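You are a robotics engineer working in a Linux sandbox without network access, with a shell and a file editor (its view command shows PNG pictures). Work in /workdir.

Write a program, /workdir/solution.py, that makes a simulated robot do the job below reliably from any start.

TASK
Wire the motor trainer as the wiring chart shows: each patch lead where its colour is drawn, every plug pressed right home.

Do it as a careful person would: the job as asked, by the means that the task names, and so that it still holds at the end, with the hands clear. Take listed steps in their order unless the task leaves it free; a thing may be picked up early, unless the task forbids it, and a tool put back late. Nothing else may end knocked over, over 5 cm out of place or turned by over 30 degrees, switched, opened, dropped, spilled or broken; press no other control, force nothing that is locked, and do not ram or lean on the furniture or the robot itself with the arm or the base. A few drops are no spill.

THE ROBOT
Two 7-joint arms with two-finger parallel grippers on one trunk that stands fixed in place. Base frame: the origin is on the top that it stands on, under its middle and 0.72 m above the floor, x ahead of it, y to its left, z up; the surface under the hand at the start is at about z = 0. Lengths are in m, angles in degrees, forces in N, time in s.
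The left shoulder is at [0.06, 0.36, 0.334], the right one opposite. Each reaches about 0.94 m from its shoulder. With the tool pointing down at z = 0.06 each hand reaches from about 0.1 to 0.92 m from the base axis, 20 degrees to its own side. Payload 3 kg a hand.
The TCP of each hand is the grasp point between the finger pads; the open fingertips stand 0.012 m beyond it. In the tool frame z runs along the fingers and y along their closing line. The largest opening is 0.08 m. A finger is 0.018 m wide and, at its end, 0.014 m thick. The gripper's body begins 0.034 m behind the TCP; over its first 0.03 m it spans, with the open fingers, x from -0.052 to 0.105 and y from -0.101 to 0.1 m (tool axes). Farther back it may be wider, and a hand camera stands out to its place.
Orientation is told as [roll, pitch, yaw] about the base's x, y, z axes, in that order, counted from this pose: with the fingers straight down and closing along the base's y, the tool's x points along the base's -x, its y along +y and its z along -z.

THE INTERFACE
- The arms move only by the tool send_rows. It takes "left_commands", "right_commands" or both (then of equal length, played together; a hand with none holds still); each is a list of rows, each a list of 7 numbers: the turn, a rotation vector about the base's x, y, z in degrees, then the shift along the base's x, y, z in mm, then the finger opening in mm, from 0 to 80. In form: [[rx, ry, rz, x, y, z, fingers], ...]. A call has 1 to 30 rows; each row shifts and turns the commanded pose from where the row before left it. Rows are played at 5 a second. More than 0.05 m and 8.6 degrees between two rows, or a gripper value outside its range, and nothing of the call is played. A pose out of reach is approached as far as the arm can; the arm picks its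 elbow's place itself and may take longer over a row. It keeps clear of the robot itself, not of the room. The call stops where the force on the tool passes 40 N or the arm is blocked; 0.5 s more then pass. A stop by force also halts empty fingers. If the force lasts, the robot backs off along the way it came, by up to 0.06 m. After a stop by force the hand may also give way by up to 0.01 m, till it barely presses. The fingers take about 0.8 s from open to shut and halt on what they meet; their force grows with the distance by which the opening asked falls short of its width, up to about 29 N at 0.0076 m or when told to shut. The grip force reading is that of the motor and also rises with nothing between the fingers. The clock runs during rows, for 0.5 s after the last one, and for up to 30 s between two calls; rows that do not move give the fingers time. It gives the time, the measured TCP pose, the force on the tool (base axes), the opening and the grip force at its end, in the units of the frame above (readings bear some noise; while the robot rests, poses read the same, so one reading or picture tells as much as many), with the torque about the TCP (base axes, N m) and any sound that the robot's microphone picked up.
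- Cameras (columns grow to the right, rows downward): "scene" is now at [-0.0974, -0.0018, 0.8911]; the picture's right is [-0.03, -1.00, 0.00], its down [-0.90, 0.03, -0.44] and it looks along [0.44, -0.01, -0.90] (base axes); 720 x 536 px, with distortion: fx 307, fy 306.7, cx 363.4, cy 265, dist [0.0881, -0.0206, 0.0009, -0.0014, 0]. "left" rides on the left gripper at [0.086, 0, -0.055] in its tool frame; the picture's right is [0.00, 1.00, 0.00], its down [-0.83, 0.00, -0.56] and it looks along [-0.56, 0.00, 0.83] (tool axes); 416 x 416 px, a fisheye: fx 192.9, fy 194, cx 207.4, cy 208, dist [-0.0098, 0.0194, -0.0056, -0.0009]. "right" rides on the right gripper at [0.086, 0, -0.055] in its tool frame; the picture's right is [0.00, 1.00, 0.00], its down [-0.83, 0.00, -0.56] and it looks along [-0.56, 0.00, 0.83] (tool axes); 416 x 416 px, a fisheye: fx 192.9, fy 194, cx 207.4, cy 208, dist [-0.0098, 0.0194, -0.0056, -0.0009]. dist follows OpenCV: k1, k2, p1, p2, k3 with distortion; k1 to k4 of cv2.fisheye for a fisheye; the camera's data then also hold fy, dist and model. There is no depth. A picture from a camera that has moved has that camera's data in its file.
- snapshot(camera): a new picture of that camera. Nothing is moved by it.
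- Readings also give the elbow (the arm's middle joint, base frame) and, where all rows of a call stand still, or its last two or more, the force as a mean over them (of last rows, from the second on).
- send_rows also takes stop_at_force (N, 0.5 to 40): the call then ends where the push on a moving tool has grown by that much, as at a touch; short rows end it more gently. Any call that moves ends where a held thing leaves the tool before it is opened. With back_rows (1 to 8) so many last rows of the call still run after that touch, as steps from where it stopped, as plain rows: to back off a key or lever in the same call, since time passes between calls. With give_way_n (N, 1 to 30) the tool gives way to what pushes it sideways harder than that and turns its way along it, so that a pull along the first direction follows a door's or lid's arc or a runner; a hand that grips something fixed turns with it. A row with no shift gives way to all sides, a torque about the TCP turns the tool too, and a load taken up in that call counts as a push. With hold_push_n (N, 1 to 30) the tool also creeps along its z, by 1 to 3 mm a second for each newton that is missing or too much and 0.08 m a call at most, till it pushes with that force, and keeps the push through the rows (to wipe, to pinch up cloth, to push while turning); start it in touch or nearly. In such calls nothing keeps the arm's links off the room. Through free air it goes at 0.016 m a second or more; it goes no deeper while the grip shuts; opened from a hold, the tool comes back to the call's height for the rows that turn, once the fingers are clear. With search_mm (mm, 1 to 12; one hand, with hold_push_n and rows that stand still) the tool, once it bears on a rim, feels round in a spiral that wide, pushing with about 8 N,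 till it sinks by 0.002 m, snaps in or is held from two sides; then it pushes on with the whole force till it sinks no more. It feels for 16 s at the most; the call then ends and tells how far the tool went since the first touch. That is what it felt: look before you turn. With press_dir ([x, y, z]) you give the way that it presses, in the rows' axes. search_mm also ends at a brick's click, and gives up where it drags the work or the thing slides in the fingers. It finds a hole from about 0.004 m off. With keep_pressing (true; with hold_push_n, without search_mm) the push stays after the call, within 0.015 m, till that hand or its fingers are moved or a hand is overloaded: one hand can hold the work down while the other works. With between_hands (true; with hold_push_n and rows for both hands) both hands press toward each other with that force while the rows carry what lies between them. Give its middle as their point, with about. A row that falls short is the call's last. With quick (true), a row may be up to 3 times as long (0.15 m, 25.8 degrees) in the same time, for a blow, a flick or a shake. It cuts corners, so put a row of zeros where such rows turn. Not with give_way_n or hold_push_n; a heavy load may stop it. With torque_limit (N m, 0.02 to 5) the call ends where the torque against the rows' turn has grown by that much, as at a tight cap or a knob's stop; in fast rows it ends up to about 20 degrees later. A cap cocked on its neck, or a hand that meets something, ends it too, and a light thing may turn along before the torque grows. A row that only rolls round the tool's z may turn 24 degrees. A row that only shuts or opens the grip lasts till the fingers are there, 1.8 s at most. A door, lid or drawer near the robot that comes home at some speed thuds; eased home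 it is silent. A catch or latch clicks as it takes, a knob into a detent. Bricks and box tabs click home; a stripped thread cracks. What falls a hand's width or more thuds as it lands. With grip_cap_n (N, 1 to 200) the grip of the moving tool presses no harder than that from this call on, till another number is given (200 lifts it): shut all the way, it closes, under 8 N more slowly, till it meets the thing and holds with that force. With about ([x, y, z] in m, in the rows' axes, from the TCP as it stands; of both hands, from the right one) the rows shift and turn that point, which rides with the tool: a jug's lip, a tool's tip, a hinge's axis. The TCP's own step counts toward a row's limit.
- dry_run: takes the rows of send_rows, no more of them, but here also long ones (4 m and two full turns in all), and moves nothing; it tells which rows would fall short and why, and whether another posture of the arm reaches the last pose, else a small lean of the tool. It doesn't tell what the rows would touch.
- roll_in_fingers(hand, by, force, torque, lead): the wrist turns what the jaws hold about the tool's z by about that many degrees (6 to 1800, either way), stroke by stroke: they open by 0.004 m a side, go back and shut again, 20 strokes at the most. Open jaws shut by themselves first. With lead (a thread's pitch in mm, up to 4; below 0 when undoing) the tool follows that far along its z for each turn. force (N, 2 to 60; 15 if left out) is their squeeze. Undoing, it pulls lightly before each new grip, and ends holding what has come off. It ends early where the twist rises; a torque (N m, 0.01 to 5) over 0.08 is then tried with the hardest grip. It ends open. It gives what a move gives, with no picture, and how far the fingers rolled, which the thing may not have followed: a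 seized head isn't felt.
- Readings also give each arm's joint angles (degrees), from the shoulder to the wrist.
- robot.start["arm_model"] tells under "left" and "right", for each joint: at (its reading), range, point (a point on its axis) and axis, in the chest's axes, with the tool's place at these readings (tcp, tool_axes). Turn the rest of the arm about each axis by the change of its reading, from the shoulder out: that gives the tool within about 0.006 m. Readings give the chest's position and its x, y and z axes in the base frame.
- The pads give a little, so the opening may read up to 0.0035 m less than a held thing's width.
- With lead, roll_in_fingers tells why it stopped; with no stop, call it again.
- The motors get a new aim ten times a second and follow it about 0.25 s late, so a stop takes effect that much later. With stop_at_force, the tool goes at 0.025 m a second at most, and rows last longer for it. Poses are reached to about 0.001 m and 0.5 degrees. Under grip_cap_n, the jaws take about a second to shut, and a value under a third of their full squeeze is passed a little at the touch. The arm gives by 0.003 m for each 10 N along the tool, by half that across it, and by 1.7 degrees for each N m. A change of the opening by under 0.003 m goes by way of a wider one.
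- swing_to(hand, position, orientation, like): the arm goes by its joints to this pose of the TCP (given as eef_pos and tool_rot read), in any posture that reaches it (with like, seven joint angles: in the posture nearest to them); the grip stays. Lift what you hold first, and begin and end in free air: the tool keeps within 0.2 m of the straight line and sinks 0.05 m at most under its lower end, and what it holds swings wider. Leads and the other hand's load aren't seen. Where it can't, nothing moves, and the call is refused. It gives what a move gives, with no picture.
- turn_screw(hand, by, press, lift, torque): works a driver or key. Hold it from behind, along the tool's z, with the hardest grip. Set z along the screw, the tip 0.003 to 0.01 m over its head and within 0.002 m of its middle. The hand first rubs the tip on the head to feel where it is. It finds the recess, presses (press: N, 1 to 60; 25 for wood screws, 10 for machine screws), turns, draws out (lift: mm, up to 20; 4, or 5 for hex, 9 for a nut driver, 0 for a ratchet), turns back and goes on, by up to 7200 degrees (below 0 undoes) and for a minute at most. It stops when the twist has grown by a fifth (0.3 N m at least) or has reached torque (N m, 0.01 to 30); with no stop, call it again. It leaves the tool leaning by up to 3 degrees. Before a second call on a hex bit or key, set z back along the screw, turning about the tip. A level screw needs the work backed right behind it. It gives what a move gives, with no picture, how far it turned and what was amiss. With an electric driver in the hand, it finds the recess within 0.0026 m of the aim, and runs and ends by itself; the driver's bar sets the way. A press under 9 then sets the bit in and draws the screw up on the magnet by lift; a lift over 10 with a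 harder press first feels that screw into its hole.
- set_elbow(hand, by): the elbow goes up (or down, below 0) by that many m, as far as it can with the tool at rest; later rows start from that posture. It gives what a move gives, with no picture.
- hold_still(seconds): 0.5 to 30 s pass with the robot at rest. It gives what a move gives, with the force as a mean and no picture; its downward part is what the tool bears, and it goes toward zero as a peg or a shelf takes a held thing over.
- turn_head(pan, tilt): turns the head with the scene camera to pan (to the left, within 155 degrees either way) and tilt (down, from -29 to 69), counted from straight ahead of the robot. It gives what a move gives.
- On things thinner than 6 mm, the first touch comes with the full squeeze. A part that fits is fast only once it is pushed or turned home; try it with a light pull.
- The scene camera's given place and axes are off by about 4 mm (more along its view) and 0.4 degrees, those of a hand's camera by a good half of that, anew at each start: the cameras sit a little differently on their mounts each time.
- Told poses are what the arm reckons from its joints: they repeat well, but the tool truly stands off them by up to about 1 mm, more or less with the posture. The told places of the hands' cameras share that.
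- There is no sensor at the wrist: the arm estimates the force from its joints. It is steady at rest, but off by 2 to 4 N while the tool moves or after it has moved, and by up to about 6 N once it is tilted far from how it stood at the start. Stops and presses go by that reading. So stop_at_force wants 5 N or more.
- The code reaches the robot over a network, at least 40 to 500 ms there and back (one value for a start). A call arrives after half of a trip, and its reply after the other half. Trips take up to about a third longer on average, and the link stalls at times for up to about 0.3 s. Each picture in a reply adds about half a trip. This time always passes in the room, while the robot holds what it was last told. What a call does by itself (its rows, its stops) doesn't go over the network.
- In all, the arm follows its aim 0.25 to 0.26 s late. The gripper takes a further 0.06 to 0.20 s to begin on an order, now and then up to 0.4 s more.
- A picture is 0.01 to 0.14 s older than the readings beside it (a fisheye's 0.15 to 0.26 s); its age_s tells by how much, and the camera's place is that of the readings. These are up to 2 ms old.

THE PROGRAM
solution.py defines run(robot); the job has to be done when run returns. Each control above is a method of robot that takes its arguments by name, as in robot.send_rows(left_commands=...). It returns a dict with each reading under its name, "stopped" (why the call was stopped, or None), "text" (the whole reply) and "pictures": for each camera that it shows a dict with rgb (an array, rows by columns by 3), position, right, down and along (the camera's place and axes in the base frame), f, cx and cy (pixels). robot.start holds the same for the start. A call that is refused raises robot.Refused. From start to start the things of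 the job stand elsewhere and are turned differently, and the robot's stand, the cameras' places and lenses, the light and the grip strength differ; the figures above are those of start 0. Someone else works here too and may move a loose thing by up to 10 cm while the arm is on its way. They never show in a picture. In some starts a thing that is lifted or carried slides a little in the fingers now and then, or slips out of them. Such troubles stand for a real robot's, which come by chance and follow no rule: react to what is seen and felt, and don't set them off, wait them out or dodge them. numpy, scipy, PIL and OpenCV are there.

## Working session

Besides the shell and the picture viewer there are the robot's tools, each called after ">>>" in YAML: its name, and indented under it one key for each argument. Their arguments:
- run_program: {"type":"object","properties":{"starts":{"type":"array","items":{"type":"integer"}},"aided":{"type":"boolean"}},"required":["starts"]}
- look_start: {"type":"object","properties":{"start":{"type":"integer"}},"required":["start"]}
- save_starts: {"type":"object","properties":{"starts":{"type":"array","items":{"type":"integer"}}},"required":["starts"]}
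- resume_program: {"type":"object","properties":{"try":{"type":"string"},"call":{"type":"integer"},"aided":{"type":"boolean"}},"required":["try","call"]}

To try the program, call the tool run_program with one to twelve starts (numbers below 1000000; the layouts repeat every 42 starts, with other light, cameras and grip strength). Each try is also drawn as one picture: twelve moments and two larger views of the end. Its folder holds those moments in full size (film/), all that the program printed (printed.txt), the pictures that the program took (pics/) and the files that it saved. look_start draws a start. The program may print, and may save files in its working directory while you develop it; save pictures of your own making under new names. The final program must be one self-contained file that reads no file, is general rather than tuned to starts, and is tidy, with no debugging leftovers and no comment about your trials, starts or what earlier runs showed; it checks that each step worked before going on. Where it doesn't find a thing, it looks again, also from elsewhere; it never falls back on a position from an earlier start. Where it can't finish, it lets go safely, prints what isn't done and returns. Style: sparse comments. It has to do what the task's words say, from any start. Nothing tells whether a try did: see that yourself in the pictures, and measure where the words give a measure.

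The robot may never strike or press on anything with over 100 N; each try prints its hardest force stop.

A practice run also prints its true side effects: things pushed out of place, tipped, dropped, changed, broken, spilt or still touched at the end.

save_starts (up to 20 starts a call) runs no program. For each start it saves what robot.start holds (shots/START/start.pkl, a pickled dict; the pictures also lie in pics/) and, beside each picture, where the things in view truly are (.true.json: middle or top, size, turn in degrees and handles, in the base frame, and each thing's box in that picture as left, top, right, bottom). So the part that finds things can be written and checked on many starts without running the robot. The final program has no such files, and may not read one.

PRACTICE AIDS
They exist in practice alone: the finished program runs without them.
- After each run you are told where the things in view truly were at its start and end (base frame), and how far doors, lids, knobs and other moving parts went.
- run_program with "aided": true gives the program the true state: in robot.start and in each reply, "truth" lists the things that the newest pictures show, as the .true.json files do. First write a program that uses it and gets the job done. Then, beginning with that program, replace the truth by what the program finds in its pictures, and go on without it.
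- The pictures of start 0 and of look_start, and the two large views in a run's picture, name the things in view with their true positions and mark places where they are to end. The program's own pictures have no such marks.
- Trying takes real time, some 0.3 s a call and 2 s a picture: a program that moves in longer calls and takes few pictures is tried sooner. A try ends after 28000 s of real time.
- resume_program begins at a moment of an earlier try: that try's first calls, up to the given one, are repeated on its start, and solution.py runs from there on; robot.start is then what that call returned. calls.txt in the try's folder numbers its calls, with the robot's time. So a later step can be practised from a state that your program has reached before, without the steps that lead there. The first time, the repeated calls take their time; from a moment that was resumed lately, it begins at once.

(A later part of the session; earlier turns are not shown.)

>>> run_program:
  starts: [65,72,85,48,49,53,57,59,61,62]

```text
start 65: the program ran to its end; ended at 1521 s after 863 calls; force stops 0; side effects: none; picture: runs/046_start65/film.png
truly, at the start (base frame, m): red patch lead middle [0.288, 0.196, 0.003]; red banana plug middle [0.194, 0.195, 0.006], turned -80.0 degrees; red banana plug middle [0.199, 0.166, 0.006], turned -80.0 degrees; black patch lead middle [0.468, 0.242, 0.003]; black banana plug middle [0.394, 0.277, 0.006], turned -116.0 degrees; black banana plug middle [0.381, 0.25, 0.006], turned -116.0 degrees; yellow patch lead middle [0.464, 0.416, 0.002]; yellow banana plug middle [0.382, 0.371, 0.006], turned -53.0 degrees; yellow banana plug middle [0.4, 0.347, 0.006], turned -53.0 degrees; blue patch lead middle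 [0.29, -0.119, 0.003]; blue banana plug middle [0.198, -0.104, 0.006], turned -69.0 degrees; blue banana plug middle [0.209, -0.132, 0.006], turned -69.0 degrees; green patch lead middle [0.455, -0.198, 0.003]; green banana plug middle [0.362, -0.209, 0.006], turned -74.0 degrees; green banana plug middle [0.371, -0.238, 0.006], turned -74.0 degrees; orange patch lead middle [0.328, -0.257, 0.002]
truly, at the end (base frame, m): red patch lead middle [0.435, 0.113, 0.095]; red banana plug middle [0.425, 0.042, 0.045], turned -102.0 degrees; red banana plug middle [0.425, 0.098, 0.045], turned 0.0 degrees; black patch lead middle [0.353, 0.08, 0.058]; black banana plug middle [0.387, 0.098, 0.045], turned -15.0 degrees; black banana plug middle [0.381, 0.042, 0.045], turned 149.0 degrees; yellow patch lead middle [0.361, 0.095, 0.066]; yellow banana plug middle [0.329, 0.042, 0.045], turned -56.0 degrees; yellow banana plug middle [0.329, 0.098, 0.045], turned -76.0 degrees; blue patch lead middle [0.365, -0.026, 0.074]; blue banana plug middle [0.403, -0.002, 0.045], turned 31.0 degrees; blue banana plug middle [0.337, -0.064, 0.045], turned -166.0 degrees; green patch lead middle [0.413, -0.035, 0.076]; green banana plug middle [0.381, -0.064, 0.045], turned -75.0 degrees; green banana plug middle [0.355, -0.002, 0.045], turned -59.0 degrees; orange patch lead middle [0.346, 0.002, 0.087]

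start 72: the program ran to its end; ended at 1905 s after 1000 calls; force stops 0; side effects: none; picture: runs/046_start72/film.png
truly, at the start (base frame, m): red patch lead middle [0.203, 0.151, 0.004]; red banana plug middle [0.128, 0.106, 0.006], turned -65.0 degrees; red banana plug middle [0.14, 0.079, 0.006], turned -65.0 degrees; black patch lead middle [0.215, 0.203, 0.003]; black banana plug middle [0.123, 0.217, 0.006], turned -89.0 degrees; black banana plug middle [0.123, 0.187, 0.006], turned -89.0 degrees; yellow patch lead middle [0.316, 0.3, 0.003]; yellow banana plug middle [0.235, 0.346, 0.006], turned -110.0 degrees; yellow banana plug middle [0.224, 0.318, 0.006], turned -110.0 degrees; blue patch lead middle [0.206, -0.123, 0.003]; blue banana plug middle [0.134, -0.063, 0.006], turned -119.0 degrees; blue banana plug middle [0.119, -0.09, 0.006], turned -119.0 degrees; green patch lead middle [0.267, -0.193, 0.003]; green banana plug middle [0.183, -0.15, 0.006], turned -89.0 degrees; green banana plug middle [0.183, -0.18, 0.006], turned -89.0 degrees; orange patch lead middle [0.413, -0.217, 0.002]
truly, at the end (base frame, m): red patch lead middle [0.377, 0.084, 0.064]; red banana plug middle [0.375, 0.098, 0.045], turned 149.0 degrees; red banana plug middle [0.375, 0.042, 0.045], turned 91.0 degrees; black patch lead middle [0.332, 0.114, 0.071]; black banana plug middle [0.331, 0.042, 0.045], turned -90.0 degrees; black banana plug middle [0.337, 0.098, 0.045], turned 1.0 degrees; yellow patch lead middle [0.297, 0.071, 0.062]; yellow banana plug middle [0.279, 0.042, 0.045], turned -45.0 degrees; yellow banana plug middle [0.279, 0.098, 0.045], turned -15.0 degrees; blue patch lead middle [0.336, -0.023, 0.064]; blue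 banana plug middle [0.353, -0.002, 0.045], turned 92.0 degrees; blue banana plug middle [0.287, -0.064, 0.045], turned 125.0 degrees; green patch lead middle [0.297, -0.031, 0.071]; green banana plug middle [0.305, -0.002, 0.045], turned 33.0 degrees; green banana plug middle [0.331, -0.064, 0.045], turned -166.0 degrees; orange patch lead middle [0.233, 0.035, 0.069]
no room to take the red plug
no free way for the right arm

start 85: the program ran to its end; ended at 1390 s after 773 calls; force stops 0; side effects: none; picture: runs/046_start85/film.png
truly, at the start (base frame, m): red patch lead middle [0.278, 0.164, 0.003]; red banana plug middle [0.199, 0.197, 0.006], turned -122.0 degrees; red banana plug middle [0.183, 0.172, 0.006], turned -122.0 degrees; black patch lead middle [0.277, 0.247, 0.005]; black banana plug middle [0.186, 0.274, 0.006], turned -92.0 degrees; black banana plug middle [0.185, 0.244, 0.006], turned -92.0 degrees; yellow patch lead middle [0.351, 0.318, 0.003]; yellow banana plug middle [0.259, 0.299, 0.006], turned -69.0 degrees; yellow banana plug middle [0.27, 0.271, 0.006], turned -69.0 degrees; blue patch lead middle [0.247, -0.093, 0.003]; blue banana plug middle [0.187, -0.033, 0.006], turned -88.0 degrees; blue banana plug middle [0.188, -0.063, 0.006], turned -88.0 degrees; green patch lead middle [0.259, -0.208, 0.003]; green banana plug middle [0.19, -0.146, 0.006], turned -124.0 degrees; green banana plug middle [0.173, -0.17, 0.006], turned -124.0 degrees; orange patch lead middle [0.369, -0.292, 0.002]
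truly, at the end (base frame, m): red patch lead middle [0.396, 0.101, 0.064]; red banana plug middle [0.425, 0.042, 0.045], turned -49.0 degrees; red banana plug middle [0.425, 0.098, 0.045], turned -17.0 degrees; black patch lead middle [0.431, 0.078, 0.098]; black banana plug middle [0.387, 0.098, 0.045], turned -180.0 degrees; black banana plug middle [0.381, 0.042, 0.045], turned -30.0 degrees; yellow patch lead middle [0.315, 0.109, 0.065]; yellow banana plug middle [0.329, 0.042, 0.045], turned -83.0 degrees; yellow banana plug middle [0.329, 0.098, 0.045], turned 1.0 degrees; blue patch lead middle [0.332, -0.032, 0.07]; blue banana plug middle [0.403, -0.002, 0.045], turned 155.0 degrees; blue banana plug middle [0.337, -0.064, 0.045], turned 119.0 degrees; green patch lead middle [0.366, -0.073, 0.065]; green banana plug middle [0.381, -0.064, 0.045], turned -165.0 degrees; green banana plug middle [0.355, -0.002, 0.045], turned -66.0 degrees; orange patch lead middle [0.344, -0.024, 0.086]
the yellow plug is not to be seen in the hand

start 48: the program ran to its end; ended at 1806 s after 1077 calls; force stops 0; side effects: yellow patch lead a on the floor; yellow patch lead b on the floor; picture: runs/046_start48/film.png
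truly, at the start (base frame, m): red patch lead middle [0.248, 0.217, 0.022]; red banana plug middle [0.17, 0.177, 0.006], turned -57.0 degrees; red banana plug middle [0.186, 0.152, 0.006], turned -57.0 degrees; black patch lead middle [0.354, 0.296, 0.003]; black banana plug middle [0.27, 0.338, 0.006], turned -107.0 degrees; black banana plug middle [0.261, 0.309, 0.006], turned -107.0 degrees; yellow patch lead middle [0.404, 0.373, 0.003]; yellow banana plug middle [0.323, 0.419, 0.006], turned -110.0 degrees; yellow banana plug middle [0.313, 0.391, 0.006], turned -110.0 degrees; blue patch lead middle [0.296, -0.033, 0.003]; blue banana plug middle [0.203, -0.022, 0.006], turned -86.0 degrees; blue banana plug middle [0.205, -0.052, 0.006], turned -86.0 degrees; green patch lead middle [0.434, -0.107, 0.003]; green banana plug middle [0.34, -0.106, 0.006], turned -82.0 degrees; green banana plug middle [0.345, -0.136, 0.006], turned -82.0 degrees; orange patch lead middle [0.442, -0.261, 0.002]
truly, at the end (base frame, m): red patch lead middle [0.449, 0.165, 0.067]; red banana plug middle [0.425, 0.142, 0.045], turned 14.0 degrees; red banana plug middle [0.425, 0.198, 0.045], turned -2.0 degrees; black patch lead middle [0.361, 0.203, 0.063]; black banana plug middle [0.381, 0.142, 0.045], turned -113.0 degrees; black banana plug middle [0.387, 0.198, 0.045], turned 15.0 degrees; blue patch lead middle [0.377, 0.081, 0.064]; blue banana plug middle [0.337, 0.036, 0.045], turned -148.0 degrees; blue banana plug middle [0.403, 0.098, 0.045], turned -146.0 degrees; green patch lead middle [0.412, 0.057, 0.079]; green banana plug middle [0.381, 0.036, 0.045], turned -75.0 degrees; green banana plug middle [0.355, 0.098, 0.045], turned -60.0 degrees; orange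 patch lead middle [0.353, 0.096, 0.092]; orange banana plug middle [0.293, 0.036, 0.045], turned -164.0 degrees; orange banana plug middle [0.291, 0.198, 0.045], turned -15.0 degrees
the fingers met something beside the black plug
no free way for the left arm
the left arm did not get where it was sent
the yellow lead cannot be taken anywhere
the yellow lead cannot be taken anywhere
the yellow lead cannot be taken anywhere
the yellow lead cannot be taken anywhere
the yellow lead cannot be taken anywhere
the yellow lead cannot be taken anywhere
the yellow lead cannot be taken anywhere
the yellow lead cannot be taken anywhere
Not done: the yellow lead does not join IN and PWM.

start 49: the program ran to its end; ended at 1495 s after 792 calls; force stops 0; side effects: none; picture: runs/046_start49/film.png
truly, at the start (base frame, m): red patch lead middle [0.237, 0.155, 0.003]; red banana plug middle [0.15, 0.123, 0.006], turned -62.0 degrees; red banana plug middle [0.163, 0.097, 0.006], turned -62.0 degrees; black patch lead middle [0.401, 0.257, 0.003]; black banana plug middle [0.307, 0.263, 0.006], turned -84.0 degrees; black banana plug middle [0.31, 0.233, 0.006], turned -84.0 degrees; yellow patch lead middle [0.251, 0.262, 0.003]; yellow banana plug middle [0.161, 0.245, 0.006], turned -76.0 degrees; yellow banana plug middle [0.168, 0.215, 0.006], turned -76.0 degrees; blue patch lead middle [0.3, -0.12, 0.003]; blue banana plug middle [0.207, -0.112, 0.006], turned -65.0 degrees; blue banana plug middle [0.22, -0.139, 0.006], turned -65.0 degrees; green patch lead middle [0.292, -0.209, 0.003]; green banana plug middle [0.199, -0.218, 0.006], turned -75.0 degrees; green banana plug middle [0.206, -0.247, 0.006], turned -75.0 degrees; orange patch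 lead middle [0.509, -0.311, 0.002]
truly, at the end (base frame, m): red patch lead middle [0.414, 0.083, 0.074]; red banana plug middle [0.425, 0.098, 0.045], turned 0.0 degrees; red banana plug middle [0.425, 0.042, 0.045], turned 14.0 degrees; black patch lead middle [0.37, 0.109, 0.064]; black banana plug middle [0.381, 0.042, 0.045], turned -106.0 degrees; black banana plug middle [0.387, 0.098, 0.045], turned 0.0 degrees; yellow patch lead middle [0.346, 0.111, 0.073]; yellow banana plug middle [0.329, 0.042, 0.045], turned -56.0 degrees; yellow banana plug middle [0.329, 0.098, 0.045], turned 0.0 degrees; blue patch lead middle [0.376, -0.027, 0.071]; blue banana plug middle [0.403, -0.002, 0.045], turned 54.0 degrees; blue banana plug middle [0.337, -0.064, 0.045], turned -164.0 degrees; green patch lead middle [0.374, -0.075, 0.081]; green banana plug middle [0.381, -0.064, 0.045], turned -166.0 degrees; green banana plug middle [0.355, -0.002, 0.045], turned -61.0 degrees; orange patch lead middle [0.354, 0.0, 0.067]
no room to take the green plug

start 53: the program ran to its end; ended at 1564 s after 771 calls; force stops 0; side effects: none; picture: runs/046_start53/film.png
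truly, at the start (base frame, m): red patch lead middle [0.444, 0.199, 0.024]; red banana plug middle [0.378, 0.207, 0.006], turned -77.0 degrees; red banana plug middle [0.385, 0.178, 0.006], turned -77.0 degrees; black patch lead middle [0.316, 0.261, 0.003]; black banana plug middle [0.224, 0.276, 0.006], turned -90.0 degrees; black banana plug middle [0.224, 0.246, 0.006], turned -90.0 degrees; yellow patch lead middle [0.392, 0.361, 0.003]; yellow banana plug middle [0.3, 0.342, 0.006], turned -69.0 degrees; yellow banana plug middle [0.311, 0.314, 0.006], turned -69.0 degrees; blue patch lead middle [0.27, -0.126, 0.003]; blue banana plug middle [0.197, -0.066, 0.006], turned -113.0 degrees; blue banana plug middle [0.185, -0.094, 0.006], turned -113.0 degrees; green patch lead middle [0.253, -0.205, 0.003]; green banana plug middle [0.173, -0.158, 0.006], turned -111.0 degrees; green banana plug middle [0.162, -0.186, 0.006], turned -111.0 degrees; orange patch lead middle [0.328, -0.372, 0.002]
truly, at the end (base frame, m): red patch lead middle [0.416, 0.104, 0.081]; red banana plug middle [0.425, 0.098, 0.045], turned 105.0 degrees; red banana plug middle [0.425, 0.042, 0.045], turned -67.0 degrees; black patch lead middle [0.371, 0.108, 0.064]; black banana plug middle [0.381, 0.042, 0.045], turned -103.0 degrees; black banana plug middle [0.387, 0.098, 0.045], turned -12.0 degrees; yellow patch lead middle [0.306, 0.103, 0.065]; yellow banana plug middle [0.329, 0.042, 0.045], turned -79.0 degrees; yellow banana plug middle [0.329, 0.098, 0.045], turned 0.0 degrees; blue patch lead middle [0.385, -0.07, 0.066]; blue banana plug middle [0.337, -0.064, 0.045], turned -180.0 degrees; blue banana plug middle [0.403, -0.002, 0.045], turned -154.0 degrees;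 green patch lead middle [0.353, -0.072, 0.07]; green banana plug middle [0.381, -0.064, 0.045], turned -165.0 degrees; green banana plug middle [0.355, -0.002, 0.045], turned -63.0 degrees; orange patch lead middle [0.342, 0.016, 0.081]
no room to take the orange plug

start 57: the program ran to its end; ended at 1310 s after 738 calls; force stops 0; side effects: none; picture: runs/046_start57/film.png
truly, at the start (base frame, m): red patch lead middle [0.281, 0.17, 0.003]; red banana plug middle [0.194, 0.144, 0.006], turned -70.0 degrees; red banana plug middle [0.204, 0.116, 0.006], turned -70.0 degrees; black patch lead middle [0.462, 0.268, 0.003]; black banana plug middle [0.369, 0.279, 0.006], turned -87.0 degrees; black banana plug middle [0.37, 0.249, 0.006], turned -87.0 degrees; yellow patch lead middle [0.31, 0.305, 0.003]; yellow banana plug middle [0.221, 0.332, 0.006], turned -98.0 degrees; yellow banana plug middle [0.217, 0.303, 0.006], turned -98.0 degrees; blue patch lead middle [0.258, -0.106, 0.004]; blue banana plug middle [0.197, -0.05, 0.006], turned -81.0 degrees; blue banana plug middle [0.201, -0.079, 0.006], turned -81.0 degrees; green patch lead middle [0.263, -0.183, 0.003]; green banana plug middle [0.173, -0.16, 0.006], turned -95.0 degrees; green banana plug middle [0.17, -0.19, 0.006], turned -95.0 degrees; orange patch lead middle [0.422, -0.301, 0.002]
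truly, at the end (base frame, m): red patch lead middle [0.416, 0.074, 0.06]; red banana plug middle [0.425, 0.098, 0.045], turned 0.0 degrees; red banana plug middle [0.425, 0.042, 0.045], turned -1.0 degrees; black patch lead middle [0.381, 0.108, 0.063]; black banana plug middle [0.381, 0.042, 0.045], turned -105.0 degrees; black banana plug middle [0.387, 0.098, 0.045], turned -62.0 degrees; yellow patch lead middle [0.339, 0.107, 0.078]; yellow banana plug middle [0.329, 0.042, 0.045], turned 42.0 degrees; yellow banana plug middle [0.329, 0.098, 0.045], turned 0.0 degrees; blue patch lead middle [0.402, -0.063, 0.069]; blue banana plug middle [0.337, -0.064, 0.045], turned -105.0 degrees; blue banana plug middle [0.403, -0.002, 0.045], turned -1.0 degrees; green patch lead middle [0.385, -0.074, 0.085]; green banana plug middle [0.381, -0.064, 0.045], turned -163.0 degrees; green banana plug middle [0.355, -0.002, 0.045], turned -60.0 degrees; orange patch lead middle [0.344, 0.013, 0.085]

start 59: the program ran to its end; ended at 2279 s after 1054 calls; force stops 0; side effects: none; picture: runs/046_start59/film.png
truly, at the start (base frame, m): red patch lead middle [0.229, 0.236, 0.003]; red banana plug middle [0.147, 0.204, 0.006], turned -74.0 degrees; red banana plug middle [0.155, 0.175, 0.006], turned -74.0 degrees; black patch lead middle [0.331, 0.354, 0.003]; black banana plug middle [0.238, 0.368, 0.006], turned -89.0 degrees; black banana plug middle [0.239, 0.338, 0.006], turned -89.0 degrees; yellow patch lead middle [0.389, 0.447, 0.003]; yellow banana plug middle [0.296, 0.459, 0.006], turned -89.0 degrees; yellow banana plug middle [0.297, 0.429, 0.006], turned -89.0 degrees; blue patch lead middle [0.249, 0.011, 0.007]; blue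 banana plug middle [0.191, 0.068, 0.006], turned -83.0 degrees; blue banana plug middle [0.195, 0.038, 0.006], turned -83.0 degrees; green patch lead middle [0.292, -0.052, 0.003]; green banana plug middle [0.198, -0.053, 0.006], turned -80.0 degrees; green banana plug middle [0.203, -0.083, 0.006], turned -80.0 degrees; orange patch lead middle [0.268, -0.086, 0.003]
truly, at the end (base frame, m): red patch lead middle [0.391, 0.2, 0.086]; red banana plug middle [0.425, 0.142, 0.045], turned -80.0 degrees; red banana plug middle [0.425, 0.198, 0.045], turned 15.0 degrees; black patch lead middle [0.351, 0.191, 0.062]; black banana plug middle [0.381, 0.142, 0.045], turned -9.0 degrees; yellow patch lead middle [0.366, 0.187, 0.064]; yellow banana plug middle [0.329, 0.198, 0.045], turned -73.0 degrees; yellow banana plug middle [0.329, 0.142, 0.045], turned 80.0 degrees; blue patch lead middle [0.375, 0.067, 0.076]; blue banana plug middle [0.403, 0.098, 0.045], turned 88.0 degrees; blue banana plug middle [0.337, 0.036, 0.045], turned 166.0 degrees; green patch lead middle [0.371, 0.024, 0.074]; green banana plug middle [0.355, 0.098, 0.045], turned -58.0 degrees; orange patch lead middle [0.291, 0.088, 0.062]; orange banana plug middle [0.291, 0.198, 0.045], turned 33.0 degrees; orange banana plug middle [0.293, 0.036, 0.045], turned -165.0 degrees
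the right arm did not get where it was sent
no room to take the black plug
the black plug was missed

start 61: the program ran to its end; ended at 1392 s after 753 calls; force stops 0; side effects: none; picture: runs/046_start61/film.png
truly, at the start (base frame, m): red patch lead middle [0.301, 0.169, 0.003]; red banana plug middle [0.21, 0.189, 0.006], turned -96.0 degrees; red banana plug middle [0.207, 0.16, 0.006], turned -96.0 degrees; black patch lead middle [0.452, 0.264, 0.003]; black banana plug middle [0.358, 0.264, 0.006], turned -81.0 degrees; black banana plug middle [0.363, 0.235, 0.006], turned -81.0 degrees; yellow patch lead middle [0.301, 0.343, 0.003]; yellow banana plug middle [0.213, 0.31, 0.006], turned -61.0 degrees; yellow banana plug middle [0.228, 0.284, 0.006], turned -61.0 degrees; blue patch lead middle [0.232, -0.133, 0.003]; blue banana plug middle [0.159, -0.075, 0.006], turned -119.0 degrees; blue banana plug middle [0.144, -0.101, 0.006], turned -119.0 degrees; green patch lead middle [0.265, -0.265, 0.003]; green banana plug middle [0.195, -0.203, 0.006], turned -122.0 degrees; green banana plug middle [0.179, -0.229, 0.006], turned -122.0 degrees; orange patch lead middle [0.49, -0.349, 0.002]
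truly, at the end (base frame, m): red patch lead middle [0.399, 0.103, 0.064]; red banana plug middle [0.425, 0.042, 0.045], turned -90.0 degrees; red banana plug middle [0.425, 0.098, 0.045], turned 15.0 degrees; black patch lead middle [0.376, 0.11, 0.064]; black banana plug middle [0.381, 0.042, 0.045], turned -102.0 degrees; black banana plug middle [0.387, 0.098, 0.045], turned 0.0 degrees; yellow patch lead middle [0.345, 0.076, 0.07]; yellow banana plug middle [0.329, 0.042, 0.045], turned 1.0 degrees; yellow banana plug middle [0.329, 0.098, 0.045], turned 0.0 degrees; blue patch lead middle [0.393, -0.054, 0.062]; blue banana plug middle [0.337, -0.064, 0.045], turned -74.0 degrees; blue banana plug middle [0.403, -0.002, 0.045], turned -156.0 degrees; green patch lead middle [0.354, -0.069, 0.064]; green banana plug middle [0.381, -0.064, 0.045], turned -165.0 degrees; green banana plug middle [0.355, -0.002, 0.045], turned -60.0 degrees; orange patch lead middle [0.344, 0.001, 0.089]
no place for the hands to meet

start 62: the program ran to its end; ended at 2214 s after 1132 calls; force stops 2, the hardest at 172 N; side effects: none; picture: runs/046_start62/film.png
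truly, at the start (base frame, m): red patch lead middle [0.271, 0.159, 0.003]; red banana plug middle [0.184, 0.169, 0.006], turned -101.0 degrees; red banana plug middle [0.178, 0.14, 0.006], turned -101.0 degrees; black patch lead middle [0.364, 0.238, 0.003]; black banana plug middle [0.271, 0.247, 0.006], turned -87.0 degrees; black banana plug middle [0.272, 0.217, 0.006], turned -87.0 degrees; yellow patch lead middle [0.379, 0.348, 0.003]; yellow banana plug middle [0.291, 0.38, 0.006], turned -101.0 degrees; yellow banana plug middle [0.285, 0.351, 0.006], turned -101.0 degrees; blue patch lead middle [0.238, -0.095, 0.005]; blue banana plug middle [0.169, -0.033, 0.006], turned -99.0 degrees; blue banana plug middle [0.165, -0.063, 0.006], turned -99.0 degrees; green patch lead middle [0.354, -0.189, 0.003]; green banana plug middle [0.268, -0.153, 0.006], turned -103.0 degrees; green banana plug middle [0.261, -0.182, 0.006], turned -103.0 degrees; orange patch lead middle [0.319, -0.27, 0.002]
truly, at the end (base frame, m): red patch lead middle [0.423, 0.068, 0.057]; red banana plug middle [0.425, 0.098, 0.045], turned 5.0 degrees; red banana plug middle [0.425, 0.042, 0.045], turned -2.0 degrees; black patch lead middle [0.369, 0.109, 0.066]; black banana plug middle [0.381, 0.042, 0.045], turned -89.0 degrees; black banana plug middle [0.387, 0.098, 0.051], turned 4.0 degrees; yellow patch lead middle [0.364, 0.103, 0.072]; yellow banana plug middle [0.329, 0.042, 0.045], turned -93.0 degrees; yellow banana plug middle [0.329, 0.098, 0.045], turned -5.0 degrees; blue patch lead middle [0.385, -0.071, 0.079]; blue banana plug middle [0.337, -0.064, 0.045], turned 135.0 degrees; blue banana plug middle [0.403, -0.002, 0.045], turned -97.0 degrees; green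 patch lead middle [0.36, -0.075, 0.062]; green banana plug middle [0.381, -0.064, 0.045], turned 179.0 degrees; green banana plug middle [0.355, -0.002, 0.045], turned -75.0 degrees; orange patch lead middle [0.34, -0.003, 0.075]
the left arm did not get where it was sent
the fingers met something beside the yellow plug
the blue lead cannot be taken anywhere
```

```bash
cd /workdir; cat tb.sh tr.sh; grep -n "TROUBLE\|=====\|REFUSED\|passed 40\|force" runs/046_start62/trace.txt | cut -c1-260 | grep -v "stop_at\|grown" | head -60
```

```text
#!/bin/sh
# tb.sh RUN : troubles with their context
for d in runs/$1_start*; do echo "== ${d##*start}: $(grep -c ===== $d/trace.txt) steps"; awk '/=====/{c=$NF} /passed its limit/{print "   40N", $1, $4, $5} /TROUBLE/{split(prev,a," "); sub(/ [0-9]*s [0-9]*r\] TROUBLE/,"]"); print c, $0, "<", a[4]} !/TROUBLE/{prev=$0}' $d/trace.txt | head -${2:-12} | cut -c1-110; done
#!/bin/sh
# tr.sh RUN from to : compact trace
awk -v a=${2:-0} -v b=${3:-99999} '{n=substr($1,2)+0; if (substr($1,1,1)!="[" || (n>=a && n<=b)) print}' $1/trace.txt | grep -v -e 'settle' -e '>park>' -e '^  ' -e "^\[[^]]*\] {" | sed -e 's/ [0-9]*r\]/]/' -e 's/    */ /g' -e 's/array//g' -e 's/stopped in row.*hand): //' | cut -c1-${4:-170}
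54:[51 88s 84r] ===== green
88:[81 150s 161r]     insert>feel_home>line r [0.3681, -0.0693, 0.0713] [0, 0, -45] F [2.6, -0.1, 2.1] gap 0.0109 stopped in row 12 (right hand): the force on the tool changed by as much as was asked; the
91:[84 155s 169r]     insert>feel_home>line r [0.3787, -0.0511, 0.0714] [0, 0, -45] F [2.4, 0.7, 0.9] gap 0.0109 stopped in row 11 (right hand): the force on the tool changed by as much as was asked; the
95:[87 161s 178r]     insert>press>line r [0.3807, -0.0637, 0.0555] [0, 0, -45] F [0.8, -0.4, 0.5] gap 0.0109 heard: snap stopped in row 15 (right hand): the force on the tool changed by as much as was asked; the
113:[102 187s 199r] ===== green
146:[131 241s 261r]     insert>feel_home>line l [0.3436, -0.009, 0.0713] [0, 0, -60] F [0.6, 0.2, 0.2] gap 0.0115 stopped in row 11 (left hand): the force on the tool changed by as much as was asked; the 
149:[134 246s 269r]     insert>feel_home>line l [0.368, -0.0055, 0.071] [0, 0, -60] F [-0.1, 0.2, 1.6] gap 0.0115 stopped in row 11 (left hand): the force on the tool changed by as much as was asked; the 
153:[137 251s 279r]     insert>press>line l [0.3548, -0.0019, 0.0553] [0, 0, -60] F [-0.5, -2.8, 0.7] gap 0.0115 heard: snap stopped in row 15 (left hand): the force on the tool changed by as much as was asked; the 
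171:[153 284s 304r] ===== black
205:[183 348s 380r]     insert>feel_home>line l [0.3983, 0.0943, 0.0707] [0, 0, 45] F [-0.1, 0.9, 1.7] gap 0.0109 stopped in row 13 (left hand): the force on the tool changed by as much as was asked; the 
208:[186 353s 386r]     insert>feel_home>line l [0.3834, 0.0847, 0.0707] [0, 0, 45] F [1.3, 0.2, 1.2] gap 0.0109 stopped in row 12 (left hand): the force on the tool changed by as much as was asked; the 
212:[189 359s 398r]     insert>press>line l [0.3874, 0.0993, 0.0547] [0, 0, 45] F [2.7, 1.2, 1.0] gap 0.0109 heard: snap stopped in row 16 (left hand): the force on the tool changed by as much as was asked; the 
226:[201 382s 416r] ===== black
259:[230 437s 475r]     insert>feel_home>line r [0.3679, 0.0413, 0.0717] [0, 0, 75] F [0.4, 0.8, 2.7] gap 0.0115 stopped in row 11 (right hand): the force on the tool changed by as much as was asked; the
262:[233 442s 483r]     insert>feel_home>line r [0.3956, 0.042, 0.0715] [0, 0, 75] F [1.5, 0.9, 1.6] gap 0.0115 stopped in row 12 (right hand): the force on the tool changed by as much as was asked; the
266:[236 448s 490r]     insert>press>line r [0.381, 0.043, 0.0557] [0, 0, 75] F [2.2, 1.5, 2.4] gap 0.0115 heard: snap stopped in row 16 (right hand): the force on the tool changed by as much as was asked; the
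280:[248 470s 507r] ===== red
315:[279 534s 582r]     insert>feel_home>line l [0.4341, 0.0895, 0.0706] [0, 0, 45] F [-0.2, 0.9, 2.1] gap 0.0109 stopped in row 12 (left hand): the force on the tool changed by as much as was asked; the 
318:[282 539s 589r]     insert>feel_home>line l [0.4127, 0.1081, 0.0707] [0, 0, 45] F [0.4, 1.6, 2.8] gap 0.0109 stopped in row 12 (left hand): the force on the tool changed by as much as was asked; the 
322:[285 545s 598r]     insert>press>line l [0.4253, 0.0989, 0.055] [0, 0, 45] F [3.9, 1.6, 1.7] gap 0.0109 heard: snap stopped in row 16 (left hand): the force on the tool changed by as much as was asked; the 
336:[297 566s 619r] ===== red
362:[320 604s 656r] ===== red
395:[349 661s 730r]     insert>feel_home>line r [0.4169, 0.0301, 0.0713] [0, 0, 90] F [1.0, 1.1, 1.2] gap 0.0109 stopped in row 12 (right hand): the force on the tool changed by as much as was asked; the
398:[352 666s 740r]     insert>feel_home>line r [0.4137, 0.0509, 0.0714] [0, 0, 90] F [1.2, 0.1, 0.8] gap 0.0109 stopped in row 12 (right hand): the force on the tool changed by as much as was asked; the
402:[355 672s 751r]     insert>press>line r [0.4248, 0.0415, 0.0553] [0, 0, 90] F [3.1, -0.3, 1.0] gap 0.0109 heard: snap stopped in row 16 (right hand): the force on the tool changed by as much as was asked; the
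416:[367 694s 772r] ===== blue
452:[399 759s 860r]     insert>feel_home>line l [0.3215, -0.0628, 0.0721] [0, 0, -60] F [0.6, 1.3, 1.0] gap 0.0109 stopped in row 11 (left hand): the force on the tool changed by as much as was asked; the 
455:[402 764s 870r]     insert>feel_home>line l [0.3335, -0.0493, 0.0723] [0, 0, -60] F [0.0, 1.7, 2.2] gap 0.0109 stopped in row 12 (left hand): the force on the tool changed by as much as was asked; the 
459:[405 770s 882r]     insert>press>line l [0.3367, -0.0636, 0.0563] [0, 0, -60] F [3.4, -0.6, 0.0] gap 0.0109 heard: snap stopped in row 16 (left hand): the force on the tool changed by as much as was asked; the 
480:[423 807s 917r] ===== blue
507:[447 847s 963r] ===== blue
533:[470 887s 1009r] ===== blue
565:[498 942s 1087r]     insert>draw_in>line l [0.3577, -0.0218, 0.1356] [-3, 1, -134] F [0.6, 2.2, 0.8] gap 0.0109 stopped in row 10 (left hand): the force on the tool passed its limit at 172 N (the readin
566:[498 942s 1087r] TROUBLE the left arm did not get where it was sent
579:[511 978s 1149r]     recover>withdraw>rise>ease>line l [0.1973, -0.0066, 0.2055] [-40, 0, -22] F [8.8, 0.6, -3.8] gap 0.0279 stopped in row 2 (left hand): the force on the tool changed by as much as was asked; the c
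581:[513 982s 1156r]     recover>withdraw>rise>ease>line l [0.1969, -0.0066, 0.2065] [-40, -1, -22] F [9.0, 0.3, -3.7] gap 0.0279 stopped in row 2 (left hand): the force on the tool changed by as much as was asked; the c
584:[516 990s 1172r]     recover>withdraw>rise>ease>line l [0.1984, -0.0057, 0.2231] [-15, -37, -87] F [15.5, -0.6, -11.0] gap 0.0763 stopped in row 2 (left hand): the force on the tool changed by as much as was asked; the c
587:[519 1001s 1194r]     recover>withdraw>rise>ease>line l [0.1954, -0.0057, 0.2669] [-15, 37, 43] F [5.6, 2.0, -3.5] gap 0.079 stopped in row 4 (left hand): the force on the tool changed by as much as was asked; the c
591:[523 1012s 1217r]     recover>withdraw>rise>ease>line l [0.196, -0.0069, 0.256] [33, -24, -170] F [7.0, 1.5, -3.7] gap 0.0787 stopped in row 2 (left hand): the force on the tool changed by as much as was asked; the c
593:[525 1016s 1224r]     recover>withdraw>rise>ease>line l [0.1962, -0.0065, 0.2569] [33, -24, -170] F [7.5, 0.9, -3.9] gap 0.0784 stopped in row 2 (left hand): the force on the tool changed by as much as was asked; the c
595:[526 1018s 1227r] TROUBLE something holds the left hand back
596:[527 1020s 1232r]     recover>withdraw>rise>ease>line l [0.1965, -0.0066, 0.2581] [33, -24, -170] F [6.1, -0.2, -2.6] gap 0.0787 stopped in row 2 (left hand): the force on the tool changed by as much as was asked; the c
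598:[529 1024s 1238r]     recover>withdraw>rise>ease>line l [0.1971, -0.0066, 0.2598] [33, -24, -170] F [6.5, 0.8, -2.3] gap 0.0787 stopped in row 2 (left hand): the force on the tool changed by as much as was asked; the c
600:[531 1028s 1245r]     recover>withdraw>rise>ease>line l [0.1957, -0.0061, 0.2598] [33, -24, -170] F [7.5, 1.4, -2.9] gap 0.0787 stopped in row 2 (left hand): the force on the tool changed by as much as was asked; the c
636:[554 1070s 1313r] ===== yellow
644:[560 1080s 1327r]     pick>line l [0.3, 0.3491, 0.0299] [0, 25, -12] F [2.5, 1.1, 4.8] gap 0.017 stopped in row 1 (left hand): the force on the tool changed by as much as was asked; the c
645:[560 1080s 1327r] TROUBLE the fingers met something beside the yellow plug
659:[573 1115s 1376r] ===== yellow
691:[602 1168s 1467r] ===== orange
724:[632 1227s 1563r] ===== yellow
758:[662 1289s 1667r]     insert>feel_home>line l [0.3407, 0.0937, 0.0728] [0, 0, 45] F [-0.2, 2.1, 3.4] gap 0.0109 stopped in row 10 (left hand): the force on the tool changed by as much as was asked; the 
761:[665 1294s 1678r]     insert>feel_home>line l [0.3136, 0.0993, 0.0729] [0, 0, 45] F [1.1, 1.7, 1.0] gap 0.0109 stopped in row 10 (left hand): the force on the tool changed by as much as was asked; the 
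765:[668 1300s 1690r]     insert>press>line l [0.3281, 0.0979, 0.0571] [0, 0, 45] F [-1.5, -1.1, 2.9] gap 0.0109 heard: snap stopped in row 15 (left hand): the force on the tool changed by as much as was asked; the 
779:[680 1322s 1727r] ===== yellow
814:[711 1382s 1820r]     insert>feel_home>line r [0.3162, 0.0468, 0.0728] [0, 0, 90] F [2.4, 0.3, 1.7] gap 0.0109 stopped in row 10 (right hand): the force on the tool changed by as much as was asked; the
817:[714 1386s 1828r]     insert>feel_home>line r [0.3393, 0.0512, 0.0729] [0, 0, 90] F [1.5, 0.4, 1.5] gap 0.0109 stopped in row 11 (right hand): the force on the tool changed by as much as was asked; the
821:[717 1392s 1839r]     insert>press>line r [0.3288, 0.0422, 0.0568] [0, 0, 90] F [2.0, 0.9, 0.8] gap 0.0109 heard: snap stopped in row 15 (right hand): the force on the tool changed by as much as was asked; the
874:[767 1485s 1967r] ===== blue
889:[779 1508s 1997r] TROUBLE the blue lead cannot be taken anywhere
901:[790 1535s 2034r] ===== orange
```

```bash
cd /workdir && grep -n "TROUBLE\|=====\|REFUSED" runs/046_start48/trace.txt | cut -c1-260 | head -60
```

```text
47:[45 69s 71r] ===== blue
101:[92 159s 193r] ===== blue
161:[145 267s 328r] ===== black
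176:[157 290s 349r] REFUSED swing_to hand_over>swing>travel><genexpr> it found no way there; nothing moved {'hand': 'right', 'position': [0.4171479762910283, 0.029477561119439666, 0.42434240522207645], 'orientation': [-29.328800244581252, 53.18058159110943, -1
228:[203 378s 466r] ===== black
237:[209 386s 471r] TROUBLE the fingers met something beside the black plug
255:[225 417s 491r] ===== black
287:[253 457s 528r] ===== black
300:[263 471s 543r] REFUSED swing_to hand_over>swing>travel><genexpr> it found no way there; nothing moved {'hand': 'left', 'position': [0.35360791624321986, 0.31491951643770577, 0.15458198598607967], 'orientation': [-27.062971384018876, 11.181188777633375, -5
348:[306 547s 621r] ===== red
410:[359 638s 741r] ===== red
463:[405 720s 858r] ===== green
518:[453 808s 995r] ===== green
574:[502 897s 1109r] ===== yellow
590:[515 916s 1128r] REFUSED swing_to hand_over>swing>travel><genexpr> it found no way there; nothing moved {'hand': 'left', 'position': [0.4868590476392014, 0.37492902361470326, 0.38499896080514695], 'orientation': [27.24024770803309, -11.559206666468997, -29
591:[515 916s 1130r] REFUSED swing_to hand_over>swing>travel><genexpr> it found no way there; nothing moved {'hand': 'left', 'position': [0.469066231640375, 0.27748655632520686, 0.48748452666889175], 'orientation': [37.84968151766789, -21.29795309403237, -32.6
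592:[515 916s 1131r] REFUSED swing_to hand_over>swing>travel><genexpr> it found no way there; nothing moved {'hand': 'left', 'position': [0.4148429537713324, 0.2353534640480128, 0.3856496463298801], 'orientation': [29.93598926807075, -12.98142953790506, -29.67
593:[515 916s 1132r] REFUSED swing_to hand_over>swing>travel><genexpr> it found no way there; nothing moved {'hand': 'left', 'position': [0.4905078326439041, 0.22442860641926815, 0.407716618126303], 'orientation': [29.0989664253145, -12.508585231438584, -29.72
594:[515 916s 1133r] REFUSED swing_to hand_over>swing>travel><genexpr> it found no way there; nothing moved {'hand': 'left', 'position': [0.5361325572841191, 0.3967779744033887, 0.39487513956900056], 'orientation': [26.51048121074529, -11.221170380678767, -30.
595:[515 916s 1135r] REFUSED swing_to hand_over>swing>travel><genexpr> it found no way there; nothing moved {'hand': 'left', 'position': [0.45292982903446155, 0.24887065168910932, 0.39384852764799727], 'orientation': [35.10170079466535, -16.804858046311047, -3
596:[515 916s 1135r] TROUBLE no free way for the left arm
597:[515 916s 1138r] REFUSED swing_to recover>put_down>travel><genexpr> it found no way there; nothing moved {'hand': 'left', 'position': [0.42684402571633195, 0.44363977639203966, 0.16019970048333054], 'orientation': [1.8734616551726432e-05, -9.91076058680465
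598:[515 916s 1139r] REFUSED swing_to recover>put_down>travel><genexpr> it found no way there; nothing moved {'hand': 'left', 'position': [0.42684402571633195, 0.44363977639203966, 0.16019970048333054], 'orientation': [1.8734616551726432e-05, -9.91076058680465
599:[515 916s 1139r] REFUSED swing_to recover>put_down>travel><genexpr> it found no way there; nothing moved {'hand': 'left', 'position': [0.42684402571633195, 0.44363977639203966, 0.16019970048333054], 'orientation': [1.8734616551726432e-05, -9.91076058680465
600:[515 916s 1142r] REFUSED swing_to recover>put_down>travel><genexpr> it found no way there; nothing moved {'hand': 'left', 'position': [0.39821473899985527, 0.48723459678281167, 0.1601997113196415], 'orientation': [1.873461698428187e-05, -9.91076058680465, 
601:[515 916s 1143r] REFUSED swing_to recover>put_down>travel><genexpr> it found no way there; nothing moved {'hand': 'left', 'position': [0.39821473899985527, 0.48723459678281167, 0.1601997113196415], 'orientation': [1.873461698428187e-05, -9.91076058680465, 
602:[515 916s 1143r] REFUSED swing_to recover>put_down>travel><genexpr> it found no way there; nothing moved {'hand': 'left', 'position': [0.39821473899985527, 0.48723459678281167, 0.1601997113196415], 'orientation': [1.873461698428187e-05, -9.91076058680465, 
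624:[536 963s 1177r] ===== yellow
639:[548 986s 1200r] REFUSED swing_to hand_over>swing>travel><genexpr> it found no way there; nothing moved {'hand': 'left', 'position': [0.47425642524109524, 0.3330806838631801, 0.38359293630567426], 'orientation': [39.59398997290825, -9.14350325897851, -23.8
640:[548 986s 1201r] REFUSED swing_to hand_over>swing>travel><genexpr> it found no way there; nothing moved {'hand': 'left', 'position': [0.5643164106810699, 0.5243593141448126, 0.38499724261007584], 'orientation': [39.497993977237584, -9.080327711572716, -23.
646:[553 995s 1213r] TROUBLE the left arm did not get where it was sent
647:[553 995s 1215r] TROUBLE no place to lay the yellow plug
659:[564 1017s 1235r] ===== orange
725:[621 1128s 1365r] ===== orange
808:[697 1266s 1519r] ===== yellow
820:[706 1276s 1528r] TROUBLE the yellow lead cannot be taken anywhere
858:[743 1330s 1572r] ===== yellow
870:[752 1340s 1581r] TROUBLE the yellow lead cannot be taken anywhere
907:[788 1394s 1618r] ===== yellow
920:[798 1407s 1629r] TROUBLE the yellow lead cannot be taken anywhere
963:[840 1474s 1676r] ===== yellow
975:[849 1486s 1686r] TROUBLE the yellow lead cannot be taken anywhere
1013:[886 1541s 1727r] ===== yellow
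1025:[895 1553s 1736r] TROUBLE the yellow lead cannot be taken anywhere
1065:[934 1612s 1774r] ===== yellow
1078:[944 1624s 1787r] TROUBLE the yellow lead cannot be taken anywhere
1114:[979 1673s 1818r] ===== yellow
1127:[989 1685s 1827r] TROUBLE the yellow lead cannot be taken anywhere
1169:[1030 1753s 1871r] ===== yellow
1182:[1040 1766s 1881r] TROUBLE the yellow lead cannot be taken anywhere
```

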